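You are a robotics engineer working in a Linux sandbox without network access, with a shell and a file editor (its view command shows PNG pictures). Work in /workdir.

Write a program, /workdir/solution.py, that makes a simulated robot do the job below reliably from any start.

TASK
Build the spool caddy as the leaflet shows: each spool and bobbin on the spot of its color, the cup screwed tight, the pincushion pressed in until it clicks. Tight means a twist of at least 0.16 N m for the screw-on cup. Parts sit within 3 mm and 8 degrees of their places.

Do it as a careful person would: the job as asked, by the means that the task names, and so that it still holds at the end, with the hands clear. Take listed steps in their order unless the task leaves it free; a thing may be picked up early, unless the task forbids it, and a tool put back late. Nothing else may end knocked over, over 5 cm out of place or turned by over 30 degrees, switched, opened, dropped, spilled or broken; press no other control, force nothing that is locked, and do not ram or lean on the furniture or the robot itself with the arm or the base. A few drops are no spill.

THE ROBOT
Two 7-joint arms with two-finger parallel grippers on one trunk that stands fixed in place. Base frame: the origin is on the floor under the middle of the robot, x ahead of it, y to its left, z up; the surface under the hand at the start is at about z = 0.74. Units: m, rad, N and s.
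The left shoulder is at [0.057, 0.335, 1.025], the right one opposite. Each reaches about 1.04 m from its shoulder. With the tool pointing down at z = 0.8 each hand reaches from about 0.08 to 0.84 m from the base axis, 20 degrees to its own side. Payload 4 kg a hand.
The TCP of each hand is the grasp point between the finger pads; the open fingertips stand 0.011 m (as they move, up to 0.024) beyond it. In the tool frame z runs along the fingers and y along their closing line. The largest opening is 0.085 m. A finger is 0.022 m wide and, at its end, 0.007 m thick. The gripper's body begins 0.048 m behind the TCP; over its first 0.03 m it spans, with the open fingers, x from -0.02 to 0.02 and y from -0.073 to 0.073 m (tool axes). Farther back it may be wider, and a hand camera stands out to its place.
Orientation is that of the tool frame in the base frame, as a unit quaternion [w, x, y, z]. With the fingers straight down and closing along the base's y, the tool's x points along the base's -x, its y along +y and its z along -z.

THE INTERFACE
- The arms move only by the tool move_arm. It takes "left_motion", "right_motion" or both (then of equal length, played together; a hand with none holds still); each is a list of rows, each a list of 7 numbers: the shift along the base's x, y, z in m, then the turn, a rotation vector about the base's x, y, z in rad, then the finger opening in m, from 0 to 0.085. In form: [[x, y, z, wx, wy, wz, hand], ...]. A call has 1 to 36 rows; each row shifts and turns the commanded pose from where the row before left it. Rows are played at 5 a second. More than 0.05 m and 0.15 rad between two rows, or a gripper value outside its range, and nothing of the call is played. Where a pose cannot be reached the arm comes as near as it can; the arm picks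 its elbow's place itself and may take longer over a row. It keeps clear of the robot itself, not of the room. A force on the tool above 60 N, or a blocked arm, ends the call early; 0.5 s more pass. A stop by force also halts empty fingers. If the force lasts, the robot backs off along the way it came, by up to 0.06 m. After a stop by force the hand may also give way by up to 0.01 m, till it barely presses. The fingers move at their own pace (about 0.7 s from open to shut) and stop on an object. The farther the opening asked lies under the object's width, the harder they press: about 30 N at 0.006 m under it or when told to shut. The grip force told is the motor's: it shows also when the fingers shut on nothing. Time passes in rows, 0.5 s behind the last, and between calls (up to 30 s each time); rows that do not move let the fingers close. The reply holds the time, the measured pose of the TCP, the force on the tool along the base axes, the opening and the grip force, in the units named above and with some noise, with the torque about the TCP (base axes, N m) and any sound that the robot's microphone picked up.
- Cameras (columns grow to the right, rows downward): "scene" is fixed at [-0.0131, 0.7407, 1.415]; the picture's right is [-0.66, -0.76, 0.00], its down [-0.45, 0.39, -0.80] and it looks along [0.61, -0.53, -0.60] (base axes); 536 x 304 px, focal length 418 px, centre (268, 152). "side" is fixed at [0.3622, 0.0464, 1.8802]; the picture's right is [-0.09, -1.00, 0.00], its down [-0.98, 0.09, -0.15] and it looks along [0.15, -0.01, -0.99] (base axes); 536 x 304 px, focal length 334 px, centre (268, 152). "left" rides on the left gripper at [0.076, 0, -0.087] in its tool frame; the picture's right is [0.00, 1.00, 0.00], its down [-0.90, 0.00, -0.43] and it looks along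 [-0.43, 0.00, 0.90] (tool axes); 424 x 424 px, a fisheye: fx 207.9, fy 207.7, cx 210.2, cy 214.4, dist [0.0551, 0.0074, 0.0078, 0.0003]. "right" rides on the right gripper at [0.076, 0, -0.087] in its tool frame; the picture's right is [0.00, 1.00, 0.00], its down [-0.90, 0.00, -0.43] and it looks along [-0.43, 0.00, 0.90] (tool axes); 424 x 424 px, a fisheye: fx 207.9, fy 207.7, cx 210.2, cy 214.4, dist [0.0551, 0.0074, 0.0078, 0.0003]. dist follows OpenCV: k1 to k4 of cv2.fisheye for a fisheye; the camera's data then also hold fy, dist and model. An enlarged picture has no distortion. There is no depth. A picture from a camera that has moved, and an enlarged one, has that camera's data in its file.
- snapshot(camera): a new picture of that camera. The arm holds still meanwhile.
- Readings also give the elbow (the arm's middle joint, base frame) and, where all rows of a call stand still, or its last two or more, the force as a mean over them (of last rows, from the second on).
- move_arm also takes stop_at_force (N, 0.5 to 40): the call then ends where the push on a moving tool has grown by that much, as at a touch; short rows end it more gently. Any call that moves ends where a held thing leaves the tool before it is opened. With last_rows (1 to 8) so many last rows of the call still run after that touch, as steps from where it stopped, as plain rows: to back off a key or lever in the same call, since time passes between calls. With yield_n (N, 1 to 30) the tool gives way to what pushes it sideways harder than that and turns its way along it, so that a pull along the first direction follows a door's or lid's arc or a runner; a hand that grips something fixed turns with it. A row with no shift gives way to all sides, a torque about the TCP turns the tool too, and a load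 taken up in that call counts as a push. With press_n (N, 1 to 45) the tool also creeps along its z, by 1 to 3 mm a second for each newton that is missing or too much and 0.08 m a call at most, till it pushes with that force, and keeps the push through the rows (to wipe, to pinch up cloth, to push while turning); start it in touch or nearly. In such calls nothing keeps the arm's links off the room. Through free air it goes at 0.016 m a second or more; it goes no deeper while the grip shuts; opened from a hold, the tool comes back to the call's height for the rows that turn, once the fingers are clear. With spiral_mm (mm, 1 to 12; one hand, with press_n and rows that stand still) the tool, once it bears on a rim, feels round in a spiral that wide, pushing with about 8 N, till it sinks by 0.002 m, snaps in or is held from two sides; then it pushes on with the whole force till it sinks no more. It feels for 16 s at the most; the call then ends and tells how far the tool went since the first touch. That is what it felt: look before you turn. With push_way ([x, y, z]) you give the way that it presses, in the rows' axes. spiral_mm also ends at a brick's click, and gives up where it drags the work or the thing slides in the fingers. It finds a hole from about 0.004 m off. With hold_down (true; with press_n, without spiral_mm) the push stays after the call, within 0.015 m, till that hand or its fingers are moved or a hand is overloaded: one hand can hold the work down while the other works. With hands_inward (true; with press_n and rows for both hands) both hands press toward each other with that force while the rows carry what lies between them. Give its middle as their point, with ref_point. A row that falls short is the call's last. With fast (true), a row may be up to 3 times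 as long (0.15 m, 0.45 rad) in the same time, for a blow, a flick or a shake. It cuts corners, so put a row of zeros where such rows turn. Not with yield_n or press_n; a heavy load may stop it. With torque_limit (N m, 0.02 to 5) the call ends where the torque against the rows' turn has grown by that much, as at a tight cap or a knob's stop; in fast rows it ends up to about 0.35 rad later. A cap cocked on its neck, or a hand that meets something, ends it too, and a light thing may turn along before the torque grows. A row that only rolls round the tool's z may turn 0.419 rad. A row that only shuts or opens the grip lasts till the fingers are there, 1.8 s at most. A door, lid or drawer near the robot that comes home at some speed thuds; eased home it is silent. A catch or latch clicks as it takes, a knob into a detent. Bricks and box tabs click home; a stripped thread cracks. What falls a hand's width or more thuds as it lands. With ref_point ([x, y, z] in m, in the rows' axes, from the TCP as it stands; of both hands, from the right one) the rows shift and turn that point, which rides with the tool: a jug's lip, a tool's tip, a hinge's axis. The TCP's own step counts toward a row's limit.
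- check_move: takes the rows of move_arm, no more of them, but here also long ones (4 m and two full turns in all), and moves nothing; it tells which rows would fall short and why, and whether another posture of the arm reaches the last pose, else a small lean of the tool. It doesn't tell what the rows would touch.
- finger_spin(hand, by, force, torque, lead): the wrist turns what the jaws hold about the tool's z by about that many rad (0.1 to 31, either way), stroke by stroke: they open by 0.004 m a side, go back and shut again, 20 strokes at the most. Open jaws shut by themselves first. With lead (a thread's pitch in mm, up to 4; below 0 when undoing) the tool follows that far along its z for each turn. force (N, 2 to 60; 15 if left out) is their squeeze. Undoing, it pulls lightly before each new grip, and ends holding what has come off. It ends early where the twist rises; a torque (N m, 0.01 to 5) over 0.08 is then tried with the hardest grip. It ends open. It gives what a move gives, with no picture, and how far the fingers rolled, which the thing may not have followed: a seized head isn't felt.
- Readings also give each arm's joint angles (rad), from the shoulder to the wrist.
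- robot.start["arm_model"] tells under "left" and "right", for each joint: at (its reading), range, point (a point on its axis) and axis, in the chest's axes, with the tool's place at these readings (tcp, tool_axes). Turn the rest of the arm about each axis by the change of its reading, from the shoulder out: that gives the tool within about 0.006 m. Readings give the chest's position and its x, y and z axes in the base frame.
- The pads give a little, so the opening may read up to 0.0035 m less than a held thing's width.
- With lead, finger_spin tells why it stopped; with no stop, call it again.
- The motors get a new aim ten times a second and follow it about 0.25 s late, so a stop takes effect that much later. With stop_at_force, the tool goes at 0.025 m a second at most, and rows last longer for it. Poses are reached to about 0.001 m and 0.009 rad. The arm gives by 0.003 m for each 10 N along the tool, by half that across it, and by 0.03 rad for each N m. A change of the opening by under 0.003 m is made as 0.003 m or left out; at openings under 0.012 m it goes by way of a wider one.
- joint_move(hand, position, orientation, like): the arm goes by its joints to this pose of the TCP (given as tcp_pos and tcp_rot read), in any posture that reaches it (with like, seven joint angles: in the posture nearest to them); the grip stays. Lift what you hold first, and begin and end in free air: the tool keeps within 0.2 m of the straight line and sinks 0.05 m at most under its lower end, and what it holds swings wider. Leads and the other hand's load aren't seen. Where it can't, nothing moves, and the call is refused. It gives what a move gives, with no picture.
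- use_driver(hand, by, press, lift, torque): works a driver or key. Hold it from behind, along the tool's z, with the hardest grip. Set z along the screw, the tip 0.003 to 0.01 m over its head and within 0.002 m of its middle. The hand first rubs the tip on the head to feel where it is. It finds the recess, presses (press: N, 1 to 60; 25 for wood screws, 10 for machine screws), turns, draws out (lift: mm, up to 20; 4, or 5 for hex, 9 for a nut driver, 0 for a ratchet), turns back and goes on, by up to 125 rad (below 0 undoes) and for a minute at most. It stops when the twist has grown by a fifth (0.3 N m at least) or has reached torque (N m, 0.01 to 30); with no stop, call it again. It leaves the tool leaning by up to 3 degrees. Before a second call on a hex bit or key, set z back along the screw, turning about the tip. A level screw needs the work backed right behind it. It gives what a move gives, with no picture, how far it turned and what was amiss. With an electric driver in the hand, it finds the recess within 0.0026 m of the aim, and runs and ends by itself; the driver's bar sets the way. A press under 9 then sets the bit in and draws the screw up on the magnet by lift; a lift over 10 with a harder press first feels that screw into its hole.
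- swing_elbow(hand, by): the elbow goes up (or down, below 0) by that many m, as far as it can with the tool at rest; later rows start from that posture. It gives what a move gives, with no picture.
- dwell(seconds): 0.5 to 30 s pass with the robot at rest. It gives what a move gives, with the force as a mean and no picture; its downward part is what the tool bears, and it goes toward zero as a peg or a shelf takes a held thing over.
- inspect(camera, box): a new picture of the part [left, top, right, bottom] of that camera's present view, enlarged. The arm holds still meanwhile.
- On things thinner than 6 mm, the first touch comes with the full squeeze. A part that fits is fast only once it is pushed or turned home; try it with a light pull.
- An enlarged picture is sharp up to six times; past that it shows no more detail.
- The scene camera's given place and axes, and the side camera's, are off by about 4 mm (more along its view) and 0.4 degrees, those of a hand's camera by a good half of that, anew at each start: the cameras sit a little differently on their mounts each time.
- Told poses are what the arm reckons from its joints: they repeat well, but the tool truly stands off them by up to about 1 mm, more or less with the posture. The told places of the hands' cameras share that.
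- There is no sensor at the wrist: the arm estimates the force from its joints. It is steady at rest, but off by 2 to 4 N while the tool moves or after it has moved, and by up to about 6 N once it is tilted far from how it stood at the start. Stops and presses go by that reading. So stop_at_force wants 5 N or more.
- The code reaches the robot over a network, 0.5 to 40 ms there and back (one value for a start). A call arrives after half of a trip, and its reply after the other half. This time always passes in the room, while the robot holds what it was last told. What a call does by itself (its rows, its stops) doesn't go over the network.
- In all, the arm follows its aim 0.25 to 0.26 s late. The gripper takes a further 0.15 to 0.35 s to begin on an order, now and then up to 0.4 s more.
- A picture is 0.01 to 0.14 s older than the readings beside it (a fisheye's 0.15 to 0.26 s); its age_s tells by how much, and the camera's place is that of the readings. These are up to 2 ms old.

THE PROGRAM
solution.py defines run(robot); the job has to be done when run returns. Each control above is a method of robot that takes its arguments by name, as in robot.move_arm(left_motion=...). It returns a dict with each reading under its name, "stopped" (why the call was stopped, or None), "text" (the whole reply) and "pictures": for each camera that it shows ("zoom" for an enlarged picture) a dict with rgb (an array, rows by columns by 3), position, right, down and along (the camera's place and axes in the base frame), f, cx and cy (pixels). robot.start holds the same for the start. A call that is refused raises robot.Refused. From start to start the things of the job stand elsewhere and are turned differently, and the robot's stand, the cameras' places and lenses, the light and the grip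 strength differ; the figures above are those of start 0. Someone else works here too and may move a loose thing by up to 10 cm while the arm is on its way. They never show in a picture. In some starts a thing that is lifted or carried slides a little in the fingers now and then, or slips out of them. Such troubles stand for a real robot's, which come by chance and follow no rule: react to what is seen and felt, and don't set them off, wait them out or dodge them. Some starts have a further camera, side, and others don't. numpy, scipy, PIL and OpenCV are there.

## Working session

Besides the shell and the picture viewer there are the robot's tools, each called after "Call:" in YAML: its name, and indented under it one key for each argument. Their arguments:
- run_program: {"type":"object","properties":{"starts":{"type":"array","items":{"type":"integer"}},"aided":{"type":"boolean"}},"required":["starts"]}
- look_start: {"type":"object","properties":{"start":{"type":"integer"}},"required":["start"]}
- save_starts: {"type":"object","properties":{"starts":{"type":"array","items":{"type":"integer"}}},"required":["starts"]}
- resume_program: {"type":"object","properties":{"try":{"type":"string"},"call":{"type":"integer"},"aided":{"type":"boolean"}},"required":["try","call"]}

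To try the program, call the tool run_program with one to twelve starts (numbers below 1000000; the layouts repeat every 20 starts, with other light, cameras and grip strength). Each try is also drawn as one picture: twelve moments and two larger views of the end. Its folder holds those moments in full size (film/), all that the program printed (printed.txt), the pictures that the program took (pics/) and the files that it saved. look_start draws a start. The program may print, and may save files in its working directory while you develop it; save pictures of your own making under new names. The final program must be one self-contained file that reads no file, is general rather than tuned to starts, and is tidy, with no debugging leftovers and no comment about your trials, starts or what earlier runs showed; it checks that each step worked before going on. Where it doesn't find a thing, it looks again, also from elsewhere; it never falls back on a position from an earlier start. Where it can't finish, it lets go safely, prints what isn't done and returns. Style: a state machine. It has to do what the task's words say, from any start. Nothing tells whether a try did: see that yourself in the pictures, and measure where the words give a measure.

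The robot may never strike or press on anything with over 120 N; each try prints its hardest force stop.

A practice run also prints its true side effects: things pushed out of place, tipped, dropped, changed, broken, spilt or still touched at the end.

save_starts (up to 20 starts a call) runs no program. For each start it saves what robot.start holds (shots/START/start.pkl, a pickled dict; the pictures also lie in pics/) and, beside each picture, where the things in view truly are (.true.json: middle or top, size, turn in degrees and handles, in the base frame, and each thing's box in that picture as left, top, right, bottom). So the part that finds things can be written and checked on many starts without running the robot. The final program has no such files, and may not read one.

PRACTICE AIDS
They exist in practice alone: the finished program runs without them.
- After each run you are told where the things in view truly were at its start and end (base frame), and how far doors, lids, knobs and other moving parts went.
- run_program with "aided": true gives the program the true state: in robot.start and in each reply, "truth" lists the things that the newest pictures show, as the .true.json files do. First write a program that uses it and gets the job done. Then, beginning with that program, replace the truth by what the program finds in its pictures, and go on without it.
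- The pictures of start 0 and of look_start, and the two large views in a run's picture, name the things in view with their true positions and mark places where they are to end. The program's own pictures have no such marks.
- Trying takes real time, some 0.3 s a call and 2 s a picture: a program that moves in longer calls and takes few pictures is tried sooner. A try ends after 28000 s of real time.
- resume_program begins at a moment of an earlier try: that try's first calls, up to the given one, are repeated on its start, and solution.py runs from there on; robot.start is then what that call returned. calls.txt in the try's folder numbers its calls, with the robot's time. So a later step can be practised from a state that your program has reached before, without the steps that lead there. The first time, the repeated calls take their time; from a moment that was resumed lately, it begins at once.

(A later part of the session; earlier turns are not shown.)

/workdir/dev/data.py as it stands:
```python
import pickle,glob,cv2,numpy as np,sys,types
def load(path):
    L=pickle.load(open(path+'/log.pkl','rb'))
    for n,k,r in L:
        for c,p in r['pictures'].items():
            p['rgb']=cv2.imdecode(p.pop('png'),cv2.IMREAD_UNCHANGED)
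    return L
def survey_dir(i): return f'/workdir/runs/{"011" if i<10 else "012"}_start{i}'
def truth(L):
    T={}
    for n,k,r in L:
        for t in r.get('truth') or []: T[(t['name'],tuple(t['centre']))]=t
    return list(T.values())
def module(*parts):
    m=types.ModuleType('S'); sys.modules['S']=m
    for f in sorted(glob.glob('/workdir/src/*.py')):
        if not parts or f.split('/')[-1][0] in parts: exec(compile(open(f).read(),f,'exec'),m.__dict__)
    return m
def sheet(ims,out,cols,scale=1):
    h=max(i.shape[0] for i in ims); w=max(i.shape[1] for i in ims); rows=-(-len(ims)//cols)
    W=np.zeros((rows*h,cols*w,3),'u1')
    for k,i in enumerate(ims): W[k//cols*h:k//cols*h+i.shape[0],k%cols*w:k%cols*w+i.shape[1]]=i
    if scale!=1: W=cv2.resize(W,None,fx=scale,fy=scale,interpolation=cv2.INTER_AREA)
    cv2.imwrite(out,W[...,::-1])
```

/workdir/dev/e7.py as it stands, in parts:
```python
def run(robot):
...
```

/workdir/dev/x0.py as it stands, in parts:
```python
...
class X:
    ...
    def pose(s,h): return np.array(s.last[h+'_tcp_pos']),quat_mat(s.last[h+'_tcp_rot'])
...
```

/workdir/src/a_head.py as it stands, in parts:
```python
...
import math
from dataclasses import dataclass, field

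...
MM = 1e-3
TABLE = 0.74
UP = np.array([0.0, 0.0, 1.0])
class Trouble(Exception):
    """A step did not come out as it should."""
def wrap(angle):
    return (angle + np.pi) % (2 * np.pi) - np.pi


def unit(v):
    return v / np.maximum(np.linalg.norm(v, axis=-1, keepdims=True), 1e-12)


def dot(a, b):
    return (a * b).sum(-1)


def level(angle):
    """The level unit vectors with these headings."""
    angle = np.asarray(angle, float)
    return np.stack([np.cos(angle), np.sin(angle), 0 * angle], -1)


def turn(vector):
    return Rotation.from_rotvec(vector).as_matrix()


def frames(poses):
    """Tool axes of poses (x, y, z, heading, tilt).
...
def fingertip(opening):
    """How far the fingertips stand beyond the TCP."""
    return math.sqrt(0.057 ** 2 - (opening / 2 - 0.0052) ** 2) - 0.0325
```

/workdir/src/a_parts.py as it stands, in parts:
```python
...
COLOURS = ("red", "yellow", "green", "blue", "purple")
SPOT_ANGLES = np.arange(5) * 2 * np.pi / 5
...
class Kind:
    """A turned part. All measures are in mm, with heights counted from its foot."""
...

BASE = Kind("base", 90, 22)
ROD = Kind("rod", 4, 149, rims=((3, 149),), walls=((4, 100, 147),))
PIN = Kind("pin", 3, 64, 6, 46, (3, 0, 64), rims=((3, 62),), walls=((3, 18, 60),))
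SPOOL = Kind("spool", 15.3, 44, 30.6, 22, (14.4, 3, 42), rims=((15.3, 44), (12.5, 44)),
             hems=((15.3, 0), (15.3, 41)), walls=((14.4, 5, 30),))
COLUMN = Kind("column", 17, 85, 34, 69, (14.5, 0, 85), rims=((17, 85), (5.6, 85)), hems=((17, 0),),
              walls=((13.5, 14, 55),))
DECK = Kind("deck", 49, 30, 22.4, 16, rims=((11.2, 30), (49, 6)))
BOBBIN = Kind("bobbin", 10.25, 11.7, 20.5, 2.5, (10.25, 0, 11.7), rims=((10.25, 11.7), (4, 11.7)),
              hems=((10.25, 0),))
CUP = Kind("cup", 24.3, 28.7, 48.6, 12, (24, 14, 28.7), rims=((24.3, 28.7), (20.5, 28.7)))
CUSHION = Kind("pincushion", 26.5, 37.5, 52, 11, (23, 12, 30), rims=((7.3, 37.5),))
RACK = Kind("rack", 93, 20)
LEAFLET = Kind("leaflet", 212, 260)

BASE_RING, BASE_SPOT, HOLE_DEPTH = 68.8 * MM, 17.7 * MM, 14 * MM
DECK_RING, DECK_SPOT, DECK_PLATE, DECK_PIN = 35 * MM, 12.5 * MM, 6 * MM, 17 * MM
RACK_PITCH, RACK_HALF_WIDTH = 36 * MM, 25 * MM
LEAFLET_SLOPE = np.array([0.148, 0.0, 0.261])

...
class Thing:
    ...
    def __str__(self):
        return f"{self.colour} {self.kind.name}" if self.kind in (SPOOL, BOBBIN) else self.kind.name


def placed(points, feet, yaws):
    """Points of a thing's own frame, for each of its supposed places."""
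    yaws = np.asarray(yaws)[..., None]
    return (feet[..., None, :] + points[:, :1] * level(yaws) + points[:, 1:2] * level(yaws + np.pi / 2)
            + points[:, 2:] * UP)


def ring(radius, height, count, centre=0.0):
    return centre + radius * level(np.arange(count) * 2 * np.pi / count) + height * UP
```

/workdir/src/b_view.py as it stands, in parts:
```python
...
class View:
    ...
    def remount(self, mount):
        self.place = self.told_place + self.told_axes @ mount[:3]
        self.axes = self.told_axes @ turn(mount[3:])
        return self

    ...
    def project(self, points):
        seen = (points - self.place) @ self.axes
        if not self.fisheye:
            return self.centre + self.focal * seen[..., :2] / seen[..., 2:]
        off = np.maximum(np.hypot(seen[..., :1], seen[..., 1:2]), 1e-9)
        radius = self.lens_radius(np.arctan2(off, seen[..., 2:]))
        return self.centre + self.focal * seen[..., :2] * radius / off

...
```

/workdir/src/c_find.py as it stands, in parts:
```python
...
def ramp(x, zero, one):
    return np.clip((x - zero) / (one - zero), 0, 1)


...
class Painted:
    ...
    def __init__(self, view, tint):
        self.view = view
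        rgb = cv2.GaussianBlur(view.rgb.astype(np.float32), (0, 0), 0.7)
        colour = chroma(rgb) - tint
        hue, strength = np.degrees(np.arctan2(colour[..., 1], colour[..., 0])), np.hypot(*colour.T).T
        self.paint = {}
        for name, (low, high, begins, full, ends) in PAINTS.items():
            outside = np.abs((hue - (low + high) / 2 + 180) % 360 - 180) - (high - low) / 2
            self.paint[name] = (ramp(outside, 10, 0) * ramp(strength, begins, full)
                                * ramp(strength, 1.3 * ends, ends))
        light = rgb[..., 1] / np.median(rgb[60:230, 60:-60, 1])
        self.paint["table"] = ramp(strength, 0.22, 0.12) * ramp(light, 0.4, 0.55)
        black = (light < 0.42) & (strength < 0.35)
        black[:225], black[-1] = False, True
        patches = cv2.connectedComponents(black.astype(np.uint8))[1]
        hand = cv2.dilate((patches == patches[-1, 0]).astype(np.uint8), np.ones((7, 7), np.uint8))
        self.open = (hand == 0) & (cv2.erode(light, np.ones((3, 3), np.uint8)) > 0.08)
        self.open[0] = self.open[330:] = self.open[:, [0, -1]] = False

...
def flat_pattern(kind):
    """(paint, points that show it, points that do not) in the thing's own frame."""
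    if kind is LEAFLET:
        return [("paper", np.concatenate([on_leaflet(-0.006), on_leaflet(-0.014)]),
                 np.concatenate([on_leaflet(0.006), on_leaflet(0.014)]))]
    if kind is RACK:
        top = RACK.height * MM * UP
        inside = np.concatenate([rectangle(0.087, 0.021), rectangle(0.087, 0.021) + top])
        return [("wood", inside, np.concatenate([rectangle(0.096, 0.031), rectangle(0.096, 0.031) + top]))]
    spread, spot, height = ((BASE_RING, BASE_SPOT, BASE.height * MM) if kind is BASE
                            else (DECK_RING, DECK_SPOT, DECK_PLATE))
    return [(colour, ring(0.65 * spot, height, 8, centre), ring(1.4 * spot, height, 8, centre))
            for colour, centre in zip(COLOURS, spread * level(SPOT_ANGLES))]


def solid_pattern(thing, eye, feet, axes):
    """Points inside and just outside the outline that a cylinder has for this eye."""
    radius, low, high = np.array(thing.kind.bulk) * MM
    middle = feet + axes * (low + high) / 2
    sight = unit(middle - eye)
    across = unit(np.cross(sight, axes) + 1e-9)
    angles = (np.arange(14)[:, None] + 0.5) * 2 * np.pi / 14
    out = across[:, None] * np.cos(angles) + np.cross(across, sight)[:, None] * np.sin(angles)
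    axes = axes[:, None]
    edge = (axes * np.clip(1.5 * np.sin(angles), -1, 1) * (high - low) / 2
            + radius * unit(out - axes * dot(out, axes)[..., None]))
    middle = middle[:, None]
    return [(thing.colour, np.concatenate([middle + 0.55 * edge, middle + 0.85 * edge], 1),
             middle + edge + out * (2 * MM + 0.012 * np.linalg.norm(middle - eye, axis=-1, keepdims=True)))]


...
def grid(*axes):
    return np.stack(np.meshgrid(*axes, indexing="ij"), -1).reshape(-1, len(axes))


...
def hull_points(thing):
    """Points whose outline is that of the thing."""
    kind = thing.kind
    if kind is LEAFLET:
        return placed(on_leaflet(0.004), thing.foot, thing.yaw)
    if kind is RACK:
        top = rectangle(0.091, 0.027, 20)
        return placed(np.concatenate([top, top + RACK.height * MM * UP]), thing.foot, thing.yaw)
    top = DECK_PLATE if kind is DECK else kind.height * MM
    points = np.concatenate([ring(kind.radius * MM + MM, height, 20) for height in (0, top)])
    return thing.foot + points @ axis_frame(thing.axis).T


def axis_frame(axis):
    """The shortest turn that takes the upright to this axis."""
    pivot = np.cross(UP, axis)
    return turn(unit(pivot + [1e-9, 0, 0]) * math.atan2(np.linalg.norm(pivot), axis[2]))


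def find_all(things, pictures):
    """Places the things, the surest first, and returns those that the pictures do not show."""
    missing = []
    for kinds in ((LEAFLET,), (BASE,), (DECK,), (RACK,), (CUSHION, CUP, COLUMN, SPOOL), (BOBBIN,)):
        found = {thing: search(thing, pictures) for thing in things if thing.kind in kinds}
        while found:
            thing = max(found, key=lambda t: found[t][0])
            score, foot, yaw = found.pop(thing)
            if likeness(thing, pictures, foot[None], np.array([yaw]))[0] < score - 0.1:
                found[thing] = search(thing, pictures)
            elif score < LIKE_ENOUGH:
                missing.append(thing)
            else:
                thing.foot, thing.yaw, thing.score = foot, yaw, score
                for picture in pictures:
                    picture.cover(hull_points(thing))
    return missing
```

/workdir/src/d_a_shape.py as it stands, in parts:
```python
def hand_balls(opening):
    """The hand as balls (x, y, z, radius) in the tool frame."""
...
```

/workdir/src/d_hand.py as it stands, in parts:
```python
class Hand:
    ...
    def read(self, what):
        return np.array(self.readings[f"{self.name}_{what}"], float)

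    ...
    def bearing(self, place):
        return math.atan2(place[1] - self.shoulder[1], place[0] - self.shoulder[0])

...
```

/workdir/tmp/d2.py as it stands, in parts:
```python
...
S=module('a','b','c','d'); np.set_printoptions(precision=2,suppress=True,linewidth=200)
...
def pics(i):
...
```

View /workdir/tmp/a.png

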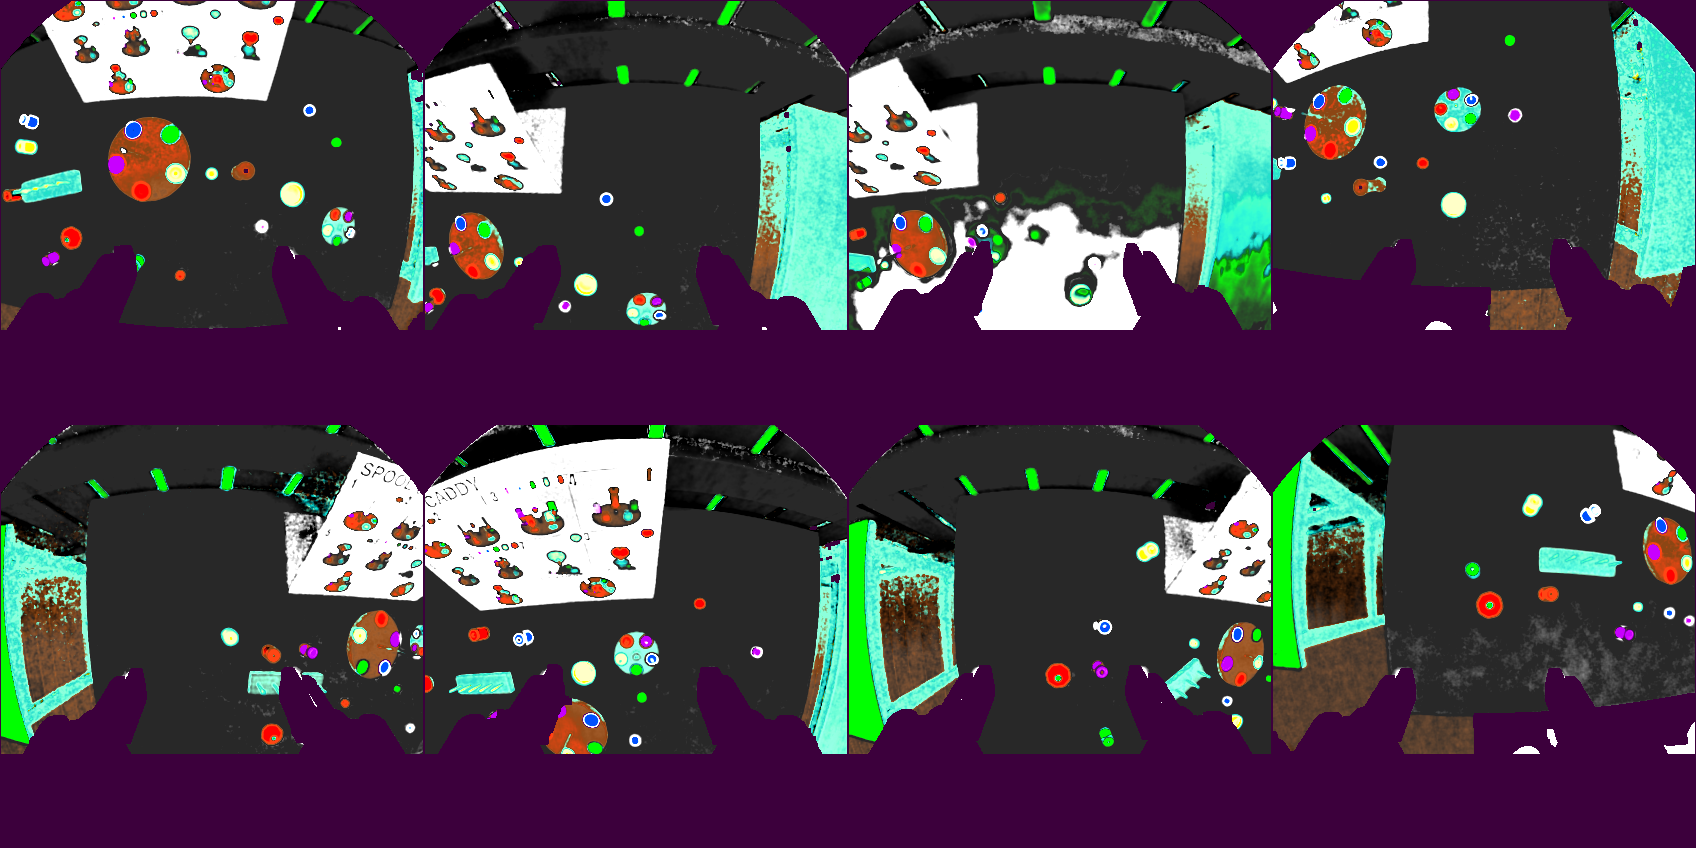

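```bash
cd /workdir/src; python3 - <<'E'
s=open('c_find.py').read()
s=s.replace('''        light = rgb[..., 1] / np.median(rgb[60:230, 60:-60, 1])
''','''        daylight = rgb[..., 0] / (cv2.medianBlur(view.rgb[..., 0].copy(), 41) + 1.0)
        self.paint["green"] *= ramp(daylight, 1.35, 1.1)
        light = rgb[..., 1] / np.median(rgb[60:230, 60:-60, 1])
''')
s=s.replace("thing.foot, thing.yaw, thing.score = foot, yaw, score","thing.foot, thing.yaw, thing.score = foot, yaw, score; thing.axis = UP")
open('c_find.py','w').write(s)
s=open('a_parts.py').read()
a=s.index('BASE = Kind'); b=s.index('RACK = Kind')
s=s[:a]+'''BASE = Kind("base", 90, 22)
BASE_SPOT = Kind("spot", 17.7, 0, rims=((17.7, 0), (4, 0)))
ROD = Kind("rod", 4, 149, rims=((4, 148),), walls=((4, 120, 146),))
PIN = Kind("pin", 3, 64, 6, 46, (3, 0, 64), rims=((3, 62),), hems=((3, 2),), walls=((3, 18, 60),))
SPOOL = Kind("spool", 15.3, 44, 30.6, 22, (14.4, 3, 42), rims=((15.3, 44), (12.5, 44)),
             hems=((15.3, 0), (15.3, 41)), walls=((14.4, 5, 38),))
COLUMN = Kind("column", 17, 85, 34, 69, (14.5, 0, 85), rims=((17, 85), (5.6, 85)), hems=((17, 0),),
              walls=((13.5, 14, 60),))
DECK = Kind("deck", 49, 30, 22.4, 16, rims=((11.2, 30), (49, 6)))
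DECK_SPOT = Kind("spot", 12.5, 0, rims=((12.5, 0),))
BOBBIN = Kind("bobbin", 10.25, 11.7, 20.5, 2.5, (10.25, 0, 11.7), rims=((10.25, 11.7), (4, 11.7)),
              hems=((10.25, 0),))
CUP = Kind("cup", 24.3, 28.7, 48.6, 13, (24, 14, 28.7), rims=((24.3, 28.7), (20.5, 28.7)))
CUSHION = Kind("pincushion", 26.5, 37.5, 52, 13, (23, 12, 30), rims=((7.3, 37.5),))
'''+s[b:]
s=s.replace('''BASE_RING, BASE_SPOT, HOLE_DEPTH = 68.8 * MM, 17.7 * MM, 14 * MM
DECK_RING, DECK_SPOT, DECK_PLATE, DECK_PIN = 35 * MM, 12.5 * MM, 6 * MM, 17 * MM
RACK_PITCH, RACK_HALF_WIDTH = 36 * MM, 25 * MM
''','''BASE_RING, HOLE_DEPTH = 68.8 * MM, 14 * MM
DECK_RING, DECK_PLATE, DECK_PIN = 35 * MM, 6 * MM, 17 * MM
RACK_PITCH, CUP_DEPTH, THREAD_LENGTH, THREAD_PITCH = 36 * MM, 9 * MM, 9.5 * MM, 1.5 * MM
''')
s=s.replace('''def placed(''','''def spots(kind):
    """(middle, radius) of the five coloured spots in the base's or the deck's own frame."""
    spread, height, spot = ((BASE_RING, BASE.height * MM, BASE_SPOT) if kind is BASE
                            else (DECK_RING, DECK_PLATE, DECK_SPOT))
    return [(spread * level(angle) + height * UP, spot.radius * MM) for angle in SPOT_ANGLES]


def axis_frame(axis):
    """The shortest turn that takes the upright to this axis."""
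    pivot = np.cross(UP, axis)
    return turn(unit(pivot + [1e-9, 0, 0]) * math.atan2(np.linalg.norm(pivot), axis[2]))


def placed(''')
s=s.replace('''        return f"{self.colour} {self.kind.name}" if self.kind in (SPOOL, BOBBIN) else self.kind.name
''','''        return f"{self.colour} {self.kind.name}" if self.kind in (SPOOL, BOBBIN) else self.kind.name

    def frame(self):
        return axis_frame(self.axis) @ turn(self.yaw * UP)

    def point(self, own):
        return self.foot + own @ self.frame().T

    def moved(self, shift, spin, pivot):
        """A copy that is turned about the pivot and then shifted."""
        frame = spin @ self.frame()
        flat = axis_frame(frame[:, 2]).T @ frame
        return replace(self, foot=pivot + spin @ (self.foot - pivot) + shift, axis=frame[:, 2],
                       yaw=math.atan2(flat[1, 0], flat[0, 0]))

    def take_place_of(self, other):
        self.foot, self.axis, self.yaw = other.foot, other.axis, other.yaw
''')
open('a_parts.py','w').write(s)
s=open('a_head.py').read().replace("import dataclass, field","import dataclass, field, replace"); open('a_head.py','w').write(s)
s=open('c_find.py').read()
a=s.index('def axis_frame'); b=s.index('def find_all'); s=s[:a]+s[b:]
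a=s.index('    spread, spot, height = '); b=s.index('def solid_pattern')
s=s[:a]+'''    return [(colour, ring(0.65 * radius, 0, 8, middle), ring(1.4 * radius, 0, 8, middle))
            for colour, (middle, radius) in zip(COLOURS, spots(kind))]


'''+s[b:]
s=s.replace("    return thing.foot + points @ axis_frame(thing.axis).T","    return thing.point(points)")
open('c_find.py','w').write(s)
E
cat > c_measure.py <<'E'
# ---------------------------------------------------------------- measuring things by their edges

def contours(thing, eye):
    """Points on the edges that this eye sees of the thing, and their directions, in its own frame."""
    kind = thing.kind
    eye = (eye - thing.foot) @ thing.frame()
    facing, distance = math.atan2(eye[1], eye[0]), math.hypot(eye[0], eye[1]) + 1e-9
    around = np.arange(40) * 2 * np.pi / 40
    circles = [(height * MM * UP, radius * MM, around) for radius, height in kind.rims]
    if kind in (BASE, DECK):
        circles += [(middle, radius, around) for middle, radius in spots(kind)]
    circles += [(height * MM * UP, radius * MM, facing + np.linspace(-0.9, 0.9, 14) * math.acos(radius * MM / distance))
                for radius, height in kind.hems if distance > 1.5 * radius * MM]
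    points = [middle + radius * level(angles) for middle, radius, angles in circles]
    ways = [level(angles + np.pi / 2) for _, _, angles in circles]
    for radius, low, high in np.array(kind.walls) * MM:
        for side in (-1, 1) if distance > 1.5 * radius else ():
            heights = np.linspace(low, high, 12)[:, None]
            points.append(radius * level(facing + side * math.acos(radius / distance)) + heights * UP)
            ways.append(np.tile(UP, (len(heights), 1)))
    points, ways = np.concatenate(points), np.concatenate(ways)
    if not kind.rims:
        return points, ways
    radius, height = np.array(kind.rims[0]) * MM
    crossing = eye + (points - eye) * (height - eye[2]) / (points[:, 2:] - eye[2])
    seen = (points[:, 2] > height - 1e-6) | (np.hypot(crossing[:, 0], crossing[:, 1]) > 0.98 * radius)
    return points[seen], ways[seen]


def sample(image, pixels):
    pixels = pixels.astype(np.float32)
    return cv2.remap(image, pixels[..., 0], pixels[..., 1], cv2.INTER_LINEAR, borderMode=cv2.BORDER_REPLICATE)


def shades(view, blur):
    return cv2.GaussianBlur(np.sqrt(view.rgb / np.float32(view.rgb.mean())), (0, 0), blur)


def edge_support(view, blur, pixels, normals):
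    """For each set of pixels: how much edge runs through them across their normals."""
    image = shades(view, blur)
    gx, gy = (cv2.Sobel(image, cv2.CV_32F, *order) * blur / 8 for order in ((1, 0), (0, 1)))
    tensor = sample(np.stack([dot(gx, gx), dot(gx, gy), dot(gy, gy)], -1), pixels)
    nx, ny = normals.T
    across = dot(tensor, np.stack([nx * nx, 2 * nx * ny, ny * ny], -1))
    along = tensor[..., 0] + tensor[..., 2] - across
    return ((across - along) / (across + along + 0.03 ** 2)).mean(-1)


def nearest_edges(image, pixels, normals, reach):
    """How far along each normal the strongest edge lies, and how steep it is."""
    steps = np.arange(-reach - 1.5, reach + 1.6, 0.5)
    lines = pixels[:, None] + steps[:, None] * normals[:, None]
    aside = normals[:, None, ::-1] * [1, -1]
    shade = sum(sample(image, lines + k * aside) for k in (-2, 0, 2)) / 3
    slope = np.linalg.norm(shade[:, 4:] - shade[:, :-4], axis=-1) / 2
    before, here, after = slope[:, :-2], slope[:, 1:-1], slope[:, 2:]
    peaks = here * (here >= before) * (here > after) * (1 - 0.4 * np.abs(steps[3:-3]) / reach)
    best = np.arange(len(pixels)), peaks.argmax(1)
    bend = np.minimum(before[best] - 2 * here[best] + after[best], -1e-9)
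    offsets = steps[3:-3][best[1]] + np.clip(0.25 * (before[best] - after[best]) / bend, -0.5, 0.5)
    return offsets, peaks[best]


@dataclass
class Measurement:
    thing: Thing
    quality: float      # share of the expected edges that are there
    view: View
    points: np.ndarray  # the edges that were found: in the thing's frame, in the picture, and their normals
    pixels: np.ndarray
    normals: np.ndarray


def measure(view, thing, freedoms, searched, pivot=None):
    """Lays the thing's edges on those of an enlarged picture.

    Each freedom is a shift and a turn about the pivot by which the thing is likely to be off.
    The first ones are searched through to 2.5 times that size.
    """
    freedoms = np.array(freedoms)
    pivot = thing.foot if pivot is None else pivot

    def moved(amounts):
        motion = amounts @ freedoms
        return thing.moved(motion[:3], turn(motion[3:]), pivot)

    def outline(amounts):
        guess = moved(amounts)
        points, ways = contours(guess, view.place)
        pixels = view.project(guess.point(points))
        normals = unit(view.project(guess.point(points + 1e-4 * ways)) - pixels)[:, ::-1] * [1, -1]
        slopes = np.array([view.project(moved(amounts + 0.1 * step).point(points)) - pixels
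                           for step in np.eye(len(freedoms))]) * 10
        inside = ((pixels > 3) & (pixels < view.rgb.shape[0] - 4)).all(1)
        if inside.sum() < 20:
            raise Trouble(f"the {thing} is out of the picture")
        return points[inside], pixels[inside], normals[inside], slopes[:, inside]

    amounts = np.zeros(len(freedoms))
    for span, count in ((2.5, 31 if searched < 3 else 17), (0.4, 9)):
        _, pixels, normals, slopes = outline(amounts)
        trials = grid(*[np.linspace(-span, span, count)] * searched)
        stride = np.abs(slopes[:searched]).mean(1).max() * 2 * span / (count - 1)
        support = edge_support(view, float(np.clip(0.6 * stride, 1.2, 4)),
                               pixels + np.tensordot(trials, slopes[:searched], 1), normals)
        amounts[:searched] += trials[np.argmax(support - 0.004 * dot(trials, trials))]
    image = shades(view, 1.0)
    for reach in (4, 3, 2):
        points, pixels, normals, slopes = outline(amounts)
        offsets, steepness = nearest_edges(image, pixels, normals, reach)
        pulls, change = dot(slopes, normals).T, np.zeros(len(freedoms))
        for _ in range(6):
            misses = offsets - pulls @ change
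            weights = ramp(steepness, 0.004, 0.02) / (1 + (misses / 0.7) ** 2) / 1.5 ** 2
            change = np.linalg.solve(pulls.T @ (weights[:, None] * pulls) + np.eye(len(freedoms)),
                                     pulls.T @ (weights * offsets) - amounts)
        amounts = amounts + change
    good = (np.abs(misses) < 1.5) & (steepness > 0.008)
    return Measurement(moved(amounts), good.mean(), view, points[good],
                       (pixels + offsets[:, None] * normals)[good], normals[good])


def shift(way, size):
    return np.concatenate([size * MM * np.asarray(way, float), np.zeros(3)])


def spin(axis, size):
    return np.concatenate([np.zeros(3), size * np.asarray(axis, float)])


def camera_mount(measurements):
    """How a hand's camera sits, from measurements of the base with the hand turned differently.

    Returns the mount's shift and turn, and the base.
    """
    base = measurements[0].thing
    doubts = np.concatenate([[0.01, 0.01, 0.0003, 0.1], [0.003] * 3, [0.005] * 3,
                             np.tile([0.0003] * 3 + [0.0007] * 3, len(measurements))])

    def standing(x):
        return replace(base, foot=np.array([*base.foot[:2], TABLE]) + x[:3], yaw=base.yaw + x[3], axis=UP)

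    def misses(scaled):
        x = scaled * doubts
        return np.concatenate([scaled] + [
            dot(m.view.remount(x[4:10] + own).project(standing(x).point(m.points)) - m.pixels, m.normals) / 0.6
            for m, own in zip(measurements, x[10:].reshape(-1, 6))])

    x = least_squares(misses, np.zeros(len(doubts))).x * doubts
    return x[4:10], standing(x)


E
cat > e_plan.py <<'E'
# ---------------------------------------------------------------- keeping clear and choosing grips

TILTS = (0.0, 0.12, 0.25, 0.4, 0.55, 0.7, 0.85, -0.2, -0.4)
HEADINGS = np.linspace(-2.55, 2.55, 35)
TRAVEL_GAP, WORK_GAP, MAY_BE_MOVED = 20 * MM, 3 * MM, 0.1


def posts(thing):
    """The thing as upright posts (x, y, radius, top) that stand on the table."""
    kind = thing.kind
    if kind is LEAFLET:
        spread = grid(np.linspace(0.1, 1, 7), np.linspace(-0.198, 0.198, 17))
        own = np.column_stack([spread[:, :1] * LEAFLET_SLOPE + spread[:, 1:] * [0, 1, 0] + 0.025 * UP,
                               np.full(len(spread), 0.02)])
    elif kind is RACK:
        own = np.array([(x, 0, RACK.height * MM, 0.028) for x in np.linspace(-0.07, 0.07, 7)])
    elif kind is BASE:
        own = np.array([(0, 0, k.height * MM, k.radius * MM) for k in (BASE, ROD)])
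    elif kind is DECK:
        own = np.array([(0, 0, DECK_PLATE, DECK.radius * MM), (0, 0, DECK.height * MM, DECK.grip_width / 2 * MM)]
                       + [(*(middle + DECK_PIN * UP), 2.5 * MM) for middle, _ in spots(DECK)])
    else:
        own = np.array([(0, 0, height * MM, kind.radius * MM) for height in np.linspace(0, kind.height, 4)])
    at = thing.point(own[:, :3])
    return np.column_stack([at[:, :2], own[:, 3], at[:, 2] + own[:, 3] * math.hypot(*thing.axis[:2])])


def load_balls(thing):
    """A held thing as balls, from its place in the tool frame."""
    kind = thing.kind
    size = min(kind.radius, kind.height / 2) * MM
    rims = [ring(kind.radius * MM - size, height, 1 if size == kind.radius * MM else 10)
            for height in np.linspace(size / 2, kind.height * MM - size, 3)]
    centres = thing.point(np.concatenate(rims))
    return np.column_stack([centres, np.full(len(centres), size)])


def ball_gaps(poses, balls, obstacles):
    """Level and upright distances from each ball's centre to each obstacle, for each pose."""
    centres = poses[..., None, :3] + balls[:, :3] @ frames(poses).swapaxes(-1, -2)
    apart = np.linalg.norm(centres[..., None, :2] - obstacles[:, :2], axis=-1) - obstacles[:, 2]
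    return np.maximum(apart, 0), centres[..., None, 2] - obstacles[:, 3]


def clearance(poses, balls, obstacles):
    apart, above = ball_gaps(poses, balls, obstacles)
    return (np.hypot(apart, np.maximum(above, 0)) - balls[:, 3:]).min((-1, -2))


def clear_height(poses, balls, obstacles, gap=TRAVEL_GAP):
    """The lowest height of the TCP at which each pose keeps this gap to everything."""
    apart, above = ball_gaps(poses, balls, np.vstack([obstacles, [0, 0, 9, TABLE]]))
    room = (balls[:, 3:] + gap) ** 2 - apart ** 2
    return poses[..., 2] + np.where(room > 0, np.sqrt(np.abs(room)) - above, -1).max((-1, -2))


def at_height(poses, height):
    raised = np.array(poses, float)
    raised[..., 2] = height
    return raised


def grip_poses(kind, foot, headings, tilt):
    """The hand on an upright part. A tilted hand takes it with the low corners of its pads."""
    poses = np.zeros(np.shape(headings) + (5,))
    poses[..., 3], poses[..., 4] = headings, tilt
    axes, corner = frames(poses), np.clip(16 * tilt, -7, 7) * MM
    height = kind.tips_at * MM + (11 * MM - abs(corner)) * abs(math.sin(tilt))
    poses[..., :3] = foot + height * UP + corner * axes[..., 0] - fingertip(kind.grip_width * MM) * axes[..., 2]
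    return poses


def in_tool_frame(thing, position, axes):
    return thing.moved(-position, axes.T, position)


def stand_off(poses, kind):
    """Poses drawn back so far that the camera looks past the fingers and what they hold."""
    back = np.array(poses, float)
    back[..., :3] -= level(back[..., 3]) * (kind.radius + 35) * MM
    return back


def open_to(kind):
    """The opening with which the fingers go round a part."""
    return (kind.grip_width + (10 if kind in (PIN, DECK, BOBBIN) else 14)) * MM


def pose_costs(hand, poses, kind, foot, obstacles):
    """How awkward each pose on a part is, with the way down to it; infinite where it won't do."""
    costs = np.full(len(poses), np.inf)
    usable = hand.ease(poses) > 0
    poses, balls = poses[usable], hand_balls(open_to(kind))
    if not len(poses):
        return costs
    near = obstacles[np.linalg.norm(obstacles[:, :2] - foot[:2], axis=1) < 0.35]
    near = np.vstack([near, [*foot[:2], kind.radius * MM, foot[2] + kind.height * MM]])
    gap = clearance(poses, balls, np.vstack([near[:-1][near[:-1, 3] > foot[2] + 2 * MM], [9, 9, 0, 0]]))
    gap[clear_height(poses, balls, near[:-1], MM) > poses[:, 2]] = 0
    ease = hand.ease(poses)
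    for hover in (poses, stand_off(poses, kind)):
        height = np.maximum(clear_height(hover, balls, near), poses[:, 2] + 0.085)
        ease = np.minimum(ease, hand.ease(at_height(hover, height)))
    costs[usable] = np.where((ease > 0) & (gap > WORK_GAP),
                             ramp(ease, 0.7, 0) ** 2 + 3 * ramp(gap, 18 * MM, 0) ** 2 + 1.2 * np.abs(poses[:, 4])
                             + 0.03 * np.abs(poses[:, 3] - hand.bearing(foot)), np.inf)
    return costs


def crossing(start, goal, balls, obstacles):
    """The poses of the lowest straight way over everything between two poses."""
    way = goal - start
    line = np.linspace(start, goal, int(np.linalg.norm(way[:2]) / 0.015 + np.linalg.norm(way[3:]) / 0.15) + 2)
    needed = clear_height(line, balls, obstacles)
    if (line[:, 2] >= needed).all():
        return line
    return at_height(line, np.linspace(max(start[2], needed.max()), max(goal[2], needed.max()), len(line)))


@dataclass
class Plan:
    hand: "Hand"
    pick: np.ndarray
    put: np.ndarray
    cost: float


def plan_transfer(hands, thing, foot, obstacles, yaw=None):
    """The least awkward way for one hand to take the thing to this place, or None."""
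    kind, options = thing.kind, []
    for hand in hands:
        for tilt in TILTS:
            picks = grip_poses(kind, thing.foot, hand.bearing(thing.foot) + HEADINGS, tilt)
            puts = grip_poses(kind, foot, hand.bearing(foot) + HEADINGS, tilt)
            pick_costs = pose_costs(hand, picks, kind, thing.foot, obstacles)
            if np.isinf(pick_costs).all():
                continue
            turns = puts[:, 3] - picks[:, 3:4]
            costs = pick_costs[:, None] + pose_costs(hand, puts, kind, foot, obstacles) + 0.03 * np.abs(turns)
            if yaw is not None:
                costs += 0.8 * np.abs(wrap(thing.yaw + turns - yaw))
            i, j = np.unravel_index(np.argmin(costs), costs.shape)
            options.append(Plan(hand, picks[i], puts[j], costs[i, j]))
    for plan in sorted(options, key=lambda option: option.cost):
        if np.isfinite(plan.cost):
            load = load_balls(in_tool_frame(thing, plan.pick[:3], frames(plan.pick)))
            way = crossing(plan.pick, stand_off(plan.put, kind), np.vstack([hand_balls(open_to(kind)), load]), obstacles)
            if plan.hand.ease(way).min() > -0.05:
                return plan
    return None


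def plan_strokes(hands, kind, foot, obstacles):
    """The hand and the longest run of its poses round a part on the rod, by rising heading."""
    runs = []
    for hand in hands:
        for tilt in TILTS:
            poses = grip_poses(kind, foot, hand.bearing(foot) + HEADINGS, tilt)
            costs = pose_costs(hand, poses, kind, foot, obstacles)
            edges = np.flatnonzero(np.diff(np.concatenate([[0], costs < 1.9 + 1.2 * abs(tilt), [0]])))
            runs += [(min(last - first, 24) - 8 * costs[first:last].min(), hand, poses[first:last])
                     for first, last in edges.reshape(-1, 2) if last - first > 3]
    if not runs:
        raise Trouble(f"there is no room to turn the {kind.name}")
    return max(runs, key=lambda run: run[0])[1:]


E
cd ..; cat > tmp/p1.py <<'E'
import sys,time; sys.path.insert(0,'dev'); sys.path.insert(0,'tmp')
from d2 import *
import pickle
out={}
for i in map(int,sys.argv[1:]):
    P=pics(i)
    things=[S.Thing(S.LEAFLET),S.Thing(S.BASE),S.Thing(S.DECK),S.Thing(S.RACK),S.Thing(S.CUSHION,'red'),S.Thing(S.CUP,'yellow'),S.Thing(S.COLUMN,'walnut')]+[S.Thing(k,c) for k in(S.SPOOL,S.BOBBIN) for c in S.COLOURS]
    miss=S.find_all(things,P); T=truth(load(survey_dir(i)))
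    err=max(min(np.hypot(*(t.foot[:2]-x['centre'][:2])) for x in T if t.kind.name==x['name'].split()[-1]) for t in things[7:])
    print(i,miss,round(err,4),round(min(t.score for t in things),2))
    pickle.dump([(t.kind.name,t.colour,t.foot,t.yaw) for t in things],open(f'tmp/map{i}.pkl','wb'))
E
python3 tmp/p1.py 0 1 2 3 4 5 6 7 8 9 > tmp/o1 & python3 tmp/p1.py 10 11 12 13 14 15 16 17 18 19 > tmp/o2; wait; cat tmp/o1 tmp/o2 | tr '\n' ';'
```

```text
0 [] 0.002 0.67;1 [] 0.0035 0.51;2 [] 0.007 0.64;3 [] 0.0054 0.49;4 [] 0.0067 0.53;5 [] 0.0046 0.5;6 [] 0.0063 0.55;7 [] 0.0037 0.58;8 [] 0.004 0.61;9 [] 0.0034 0.61;10 [] 0.0053 0.61;11 [] 0.0058 0.62;12 [] 0.004 0.53;13 [] 0.0063 0.62;14 [] 0.0037 0.6;15 [] 0.0037 0.64;16 [] 0.0034 0.59;17 [] 0.0057 0.6;18 [] 0.0047 0.54;19 [] 0.0057 0.59;
```

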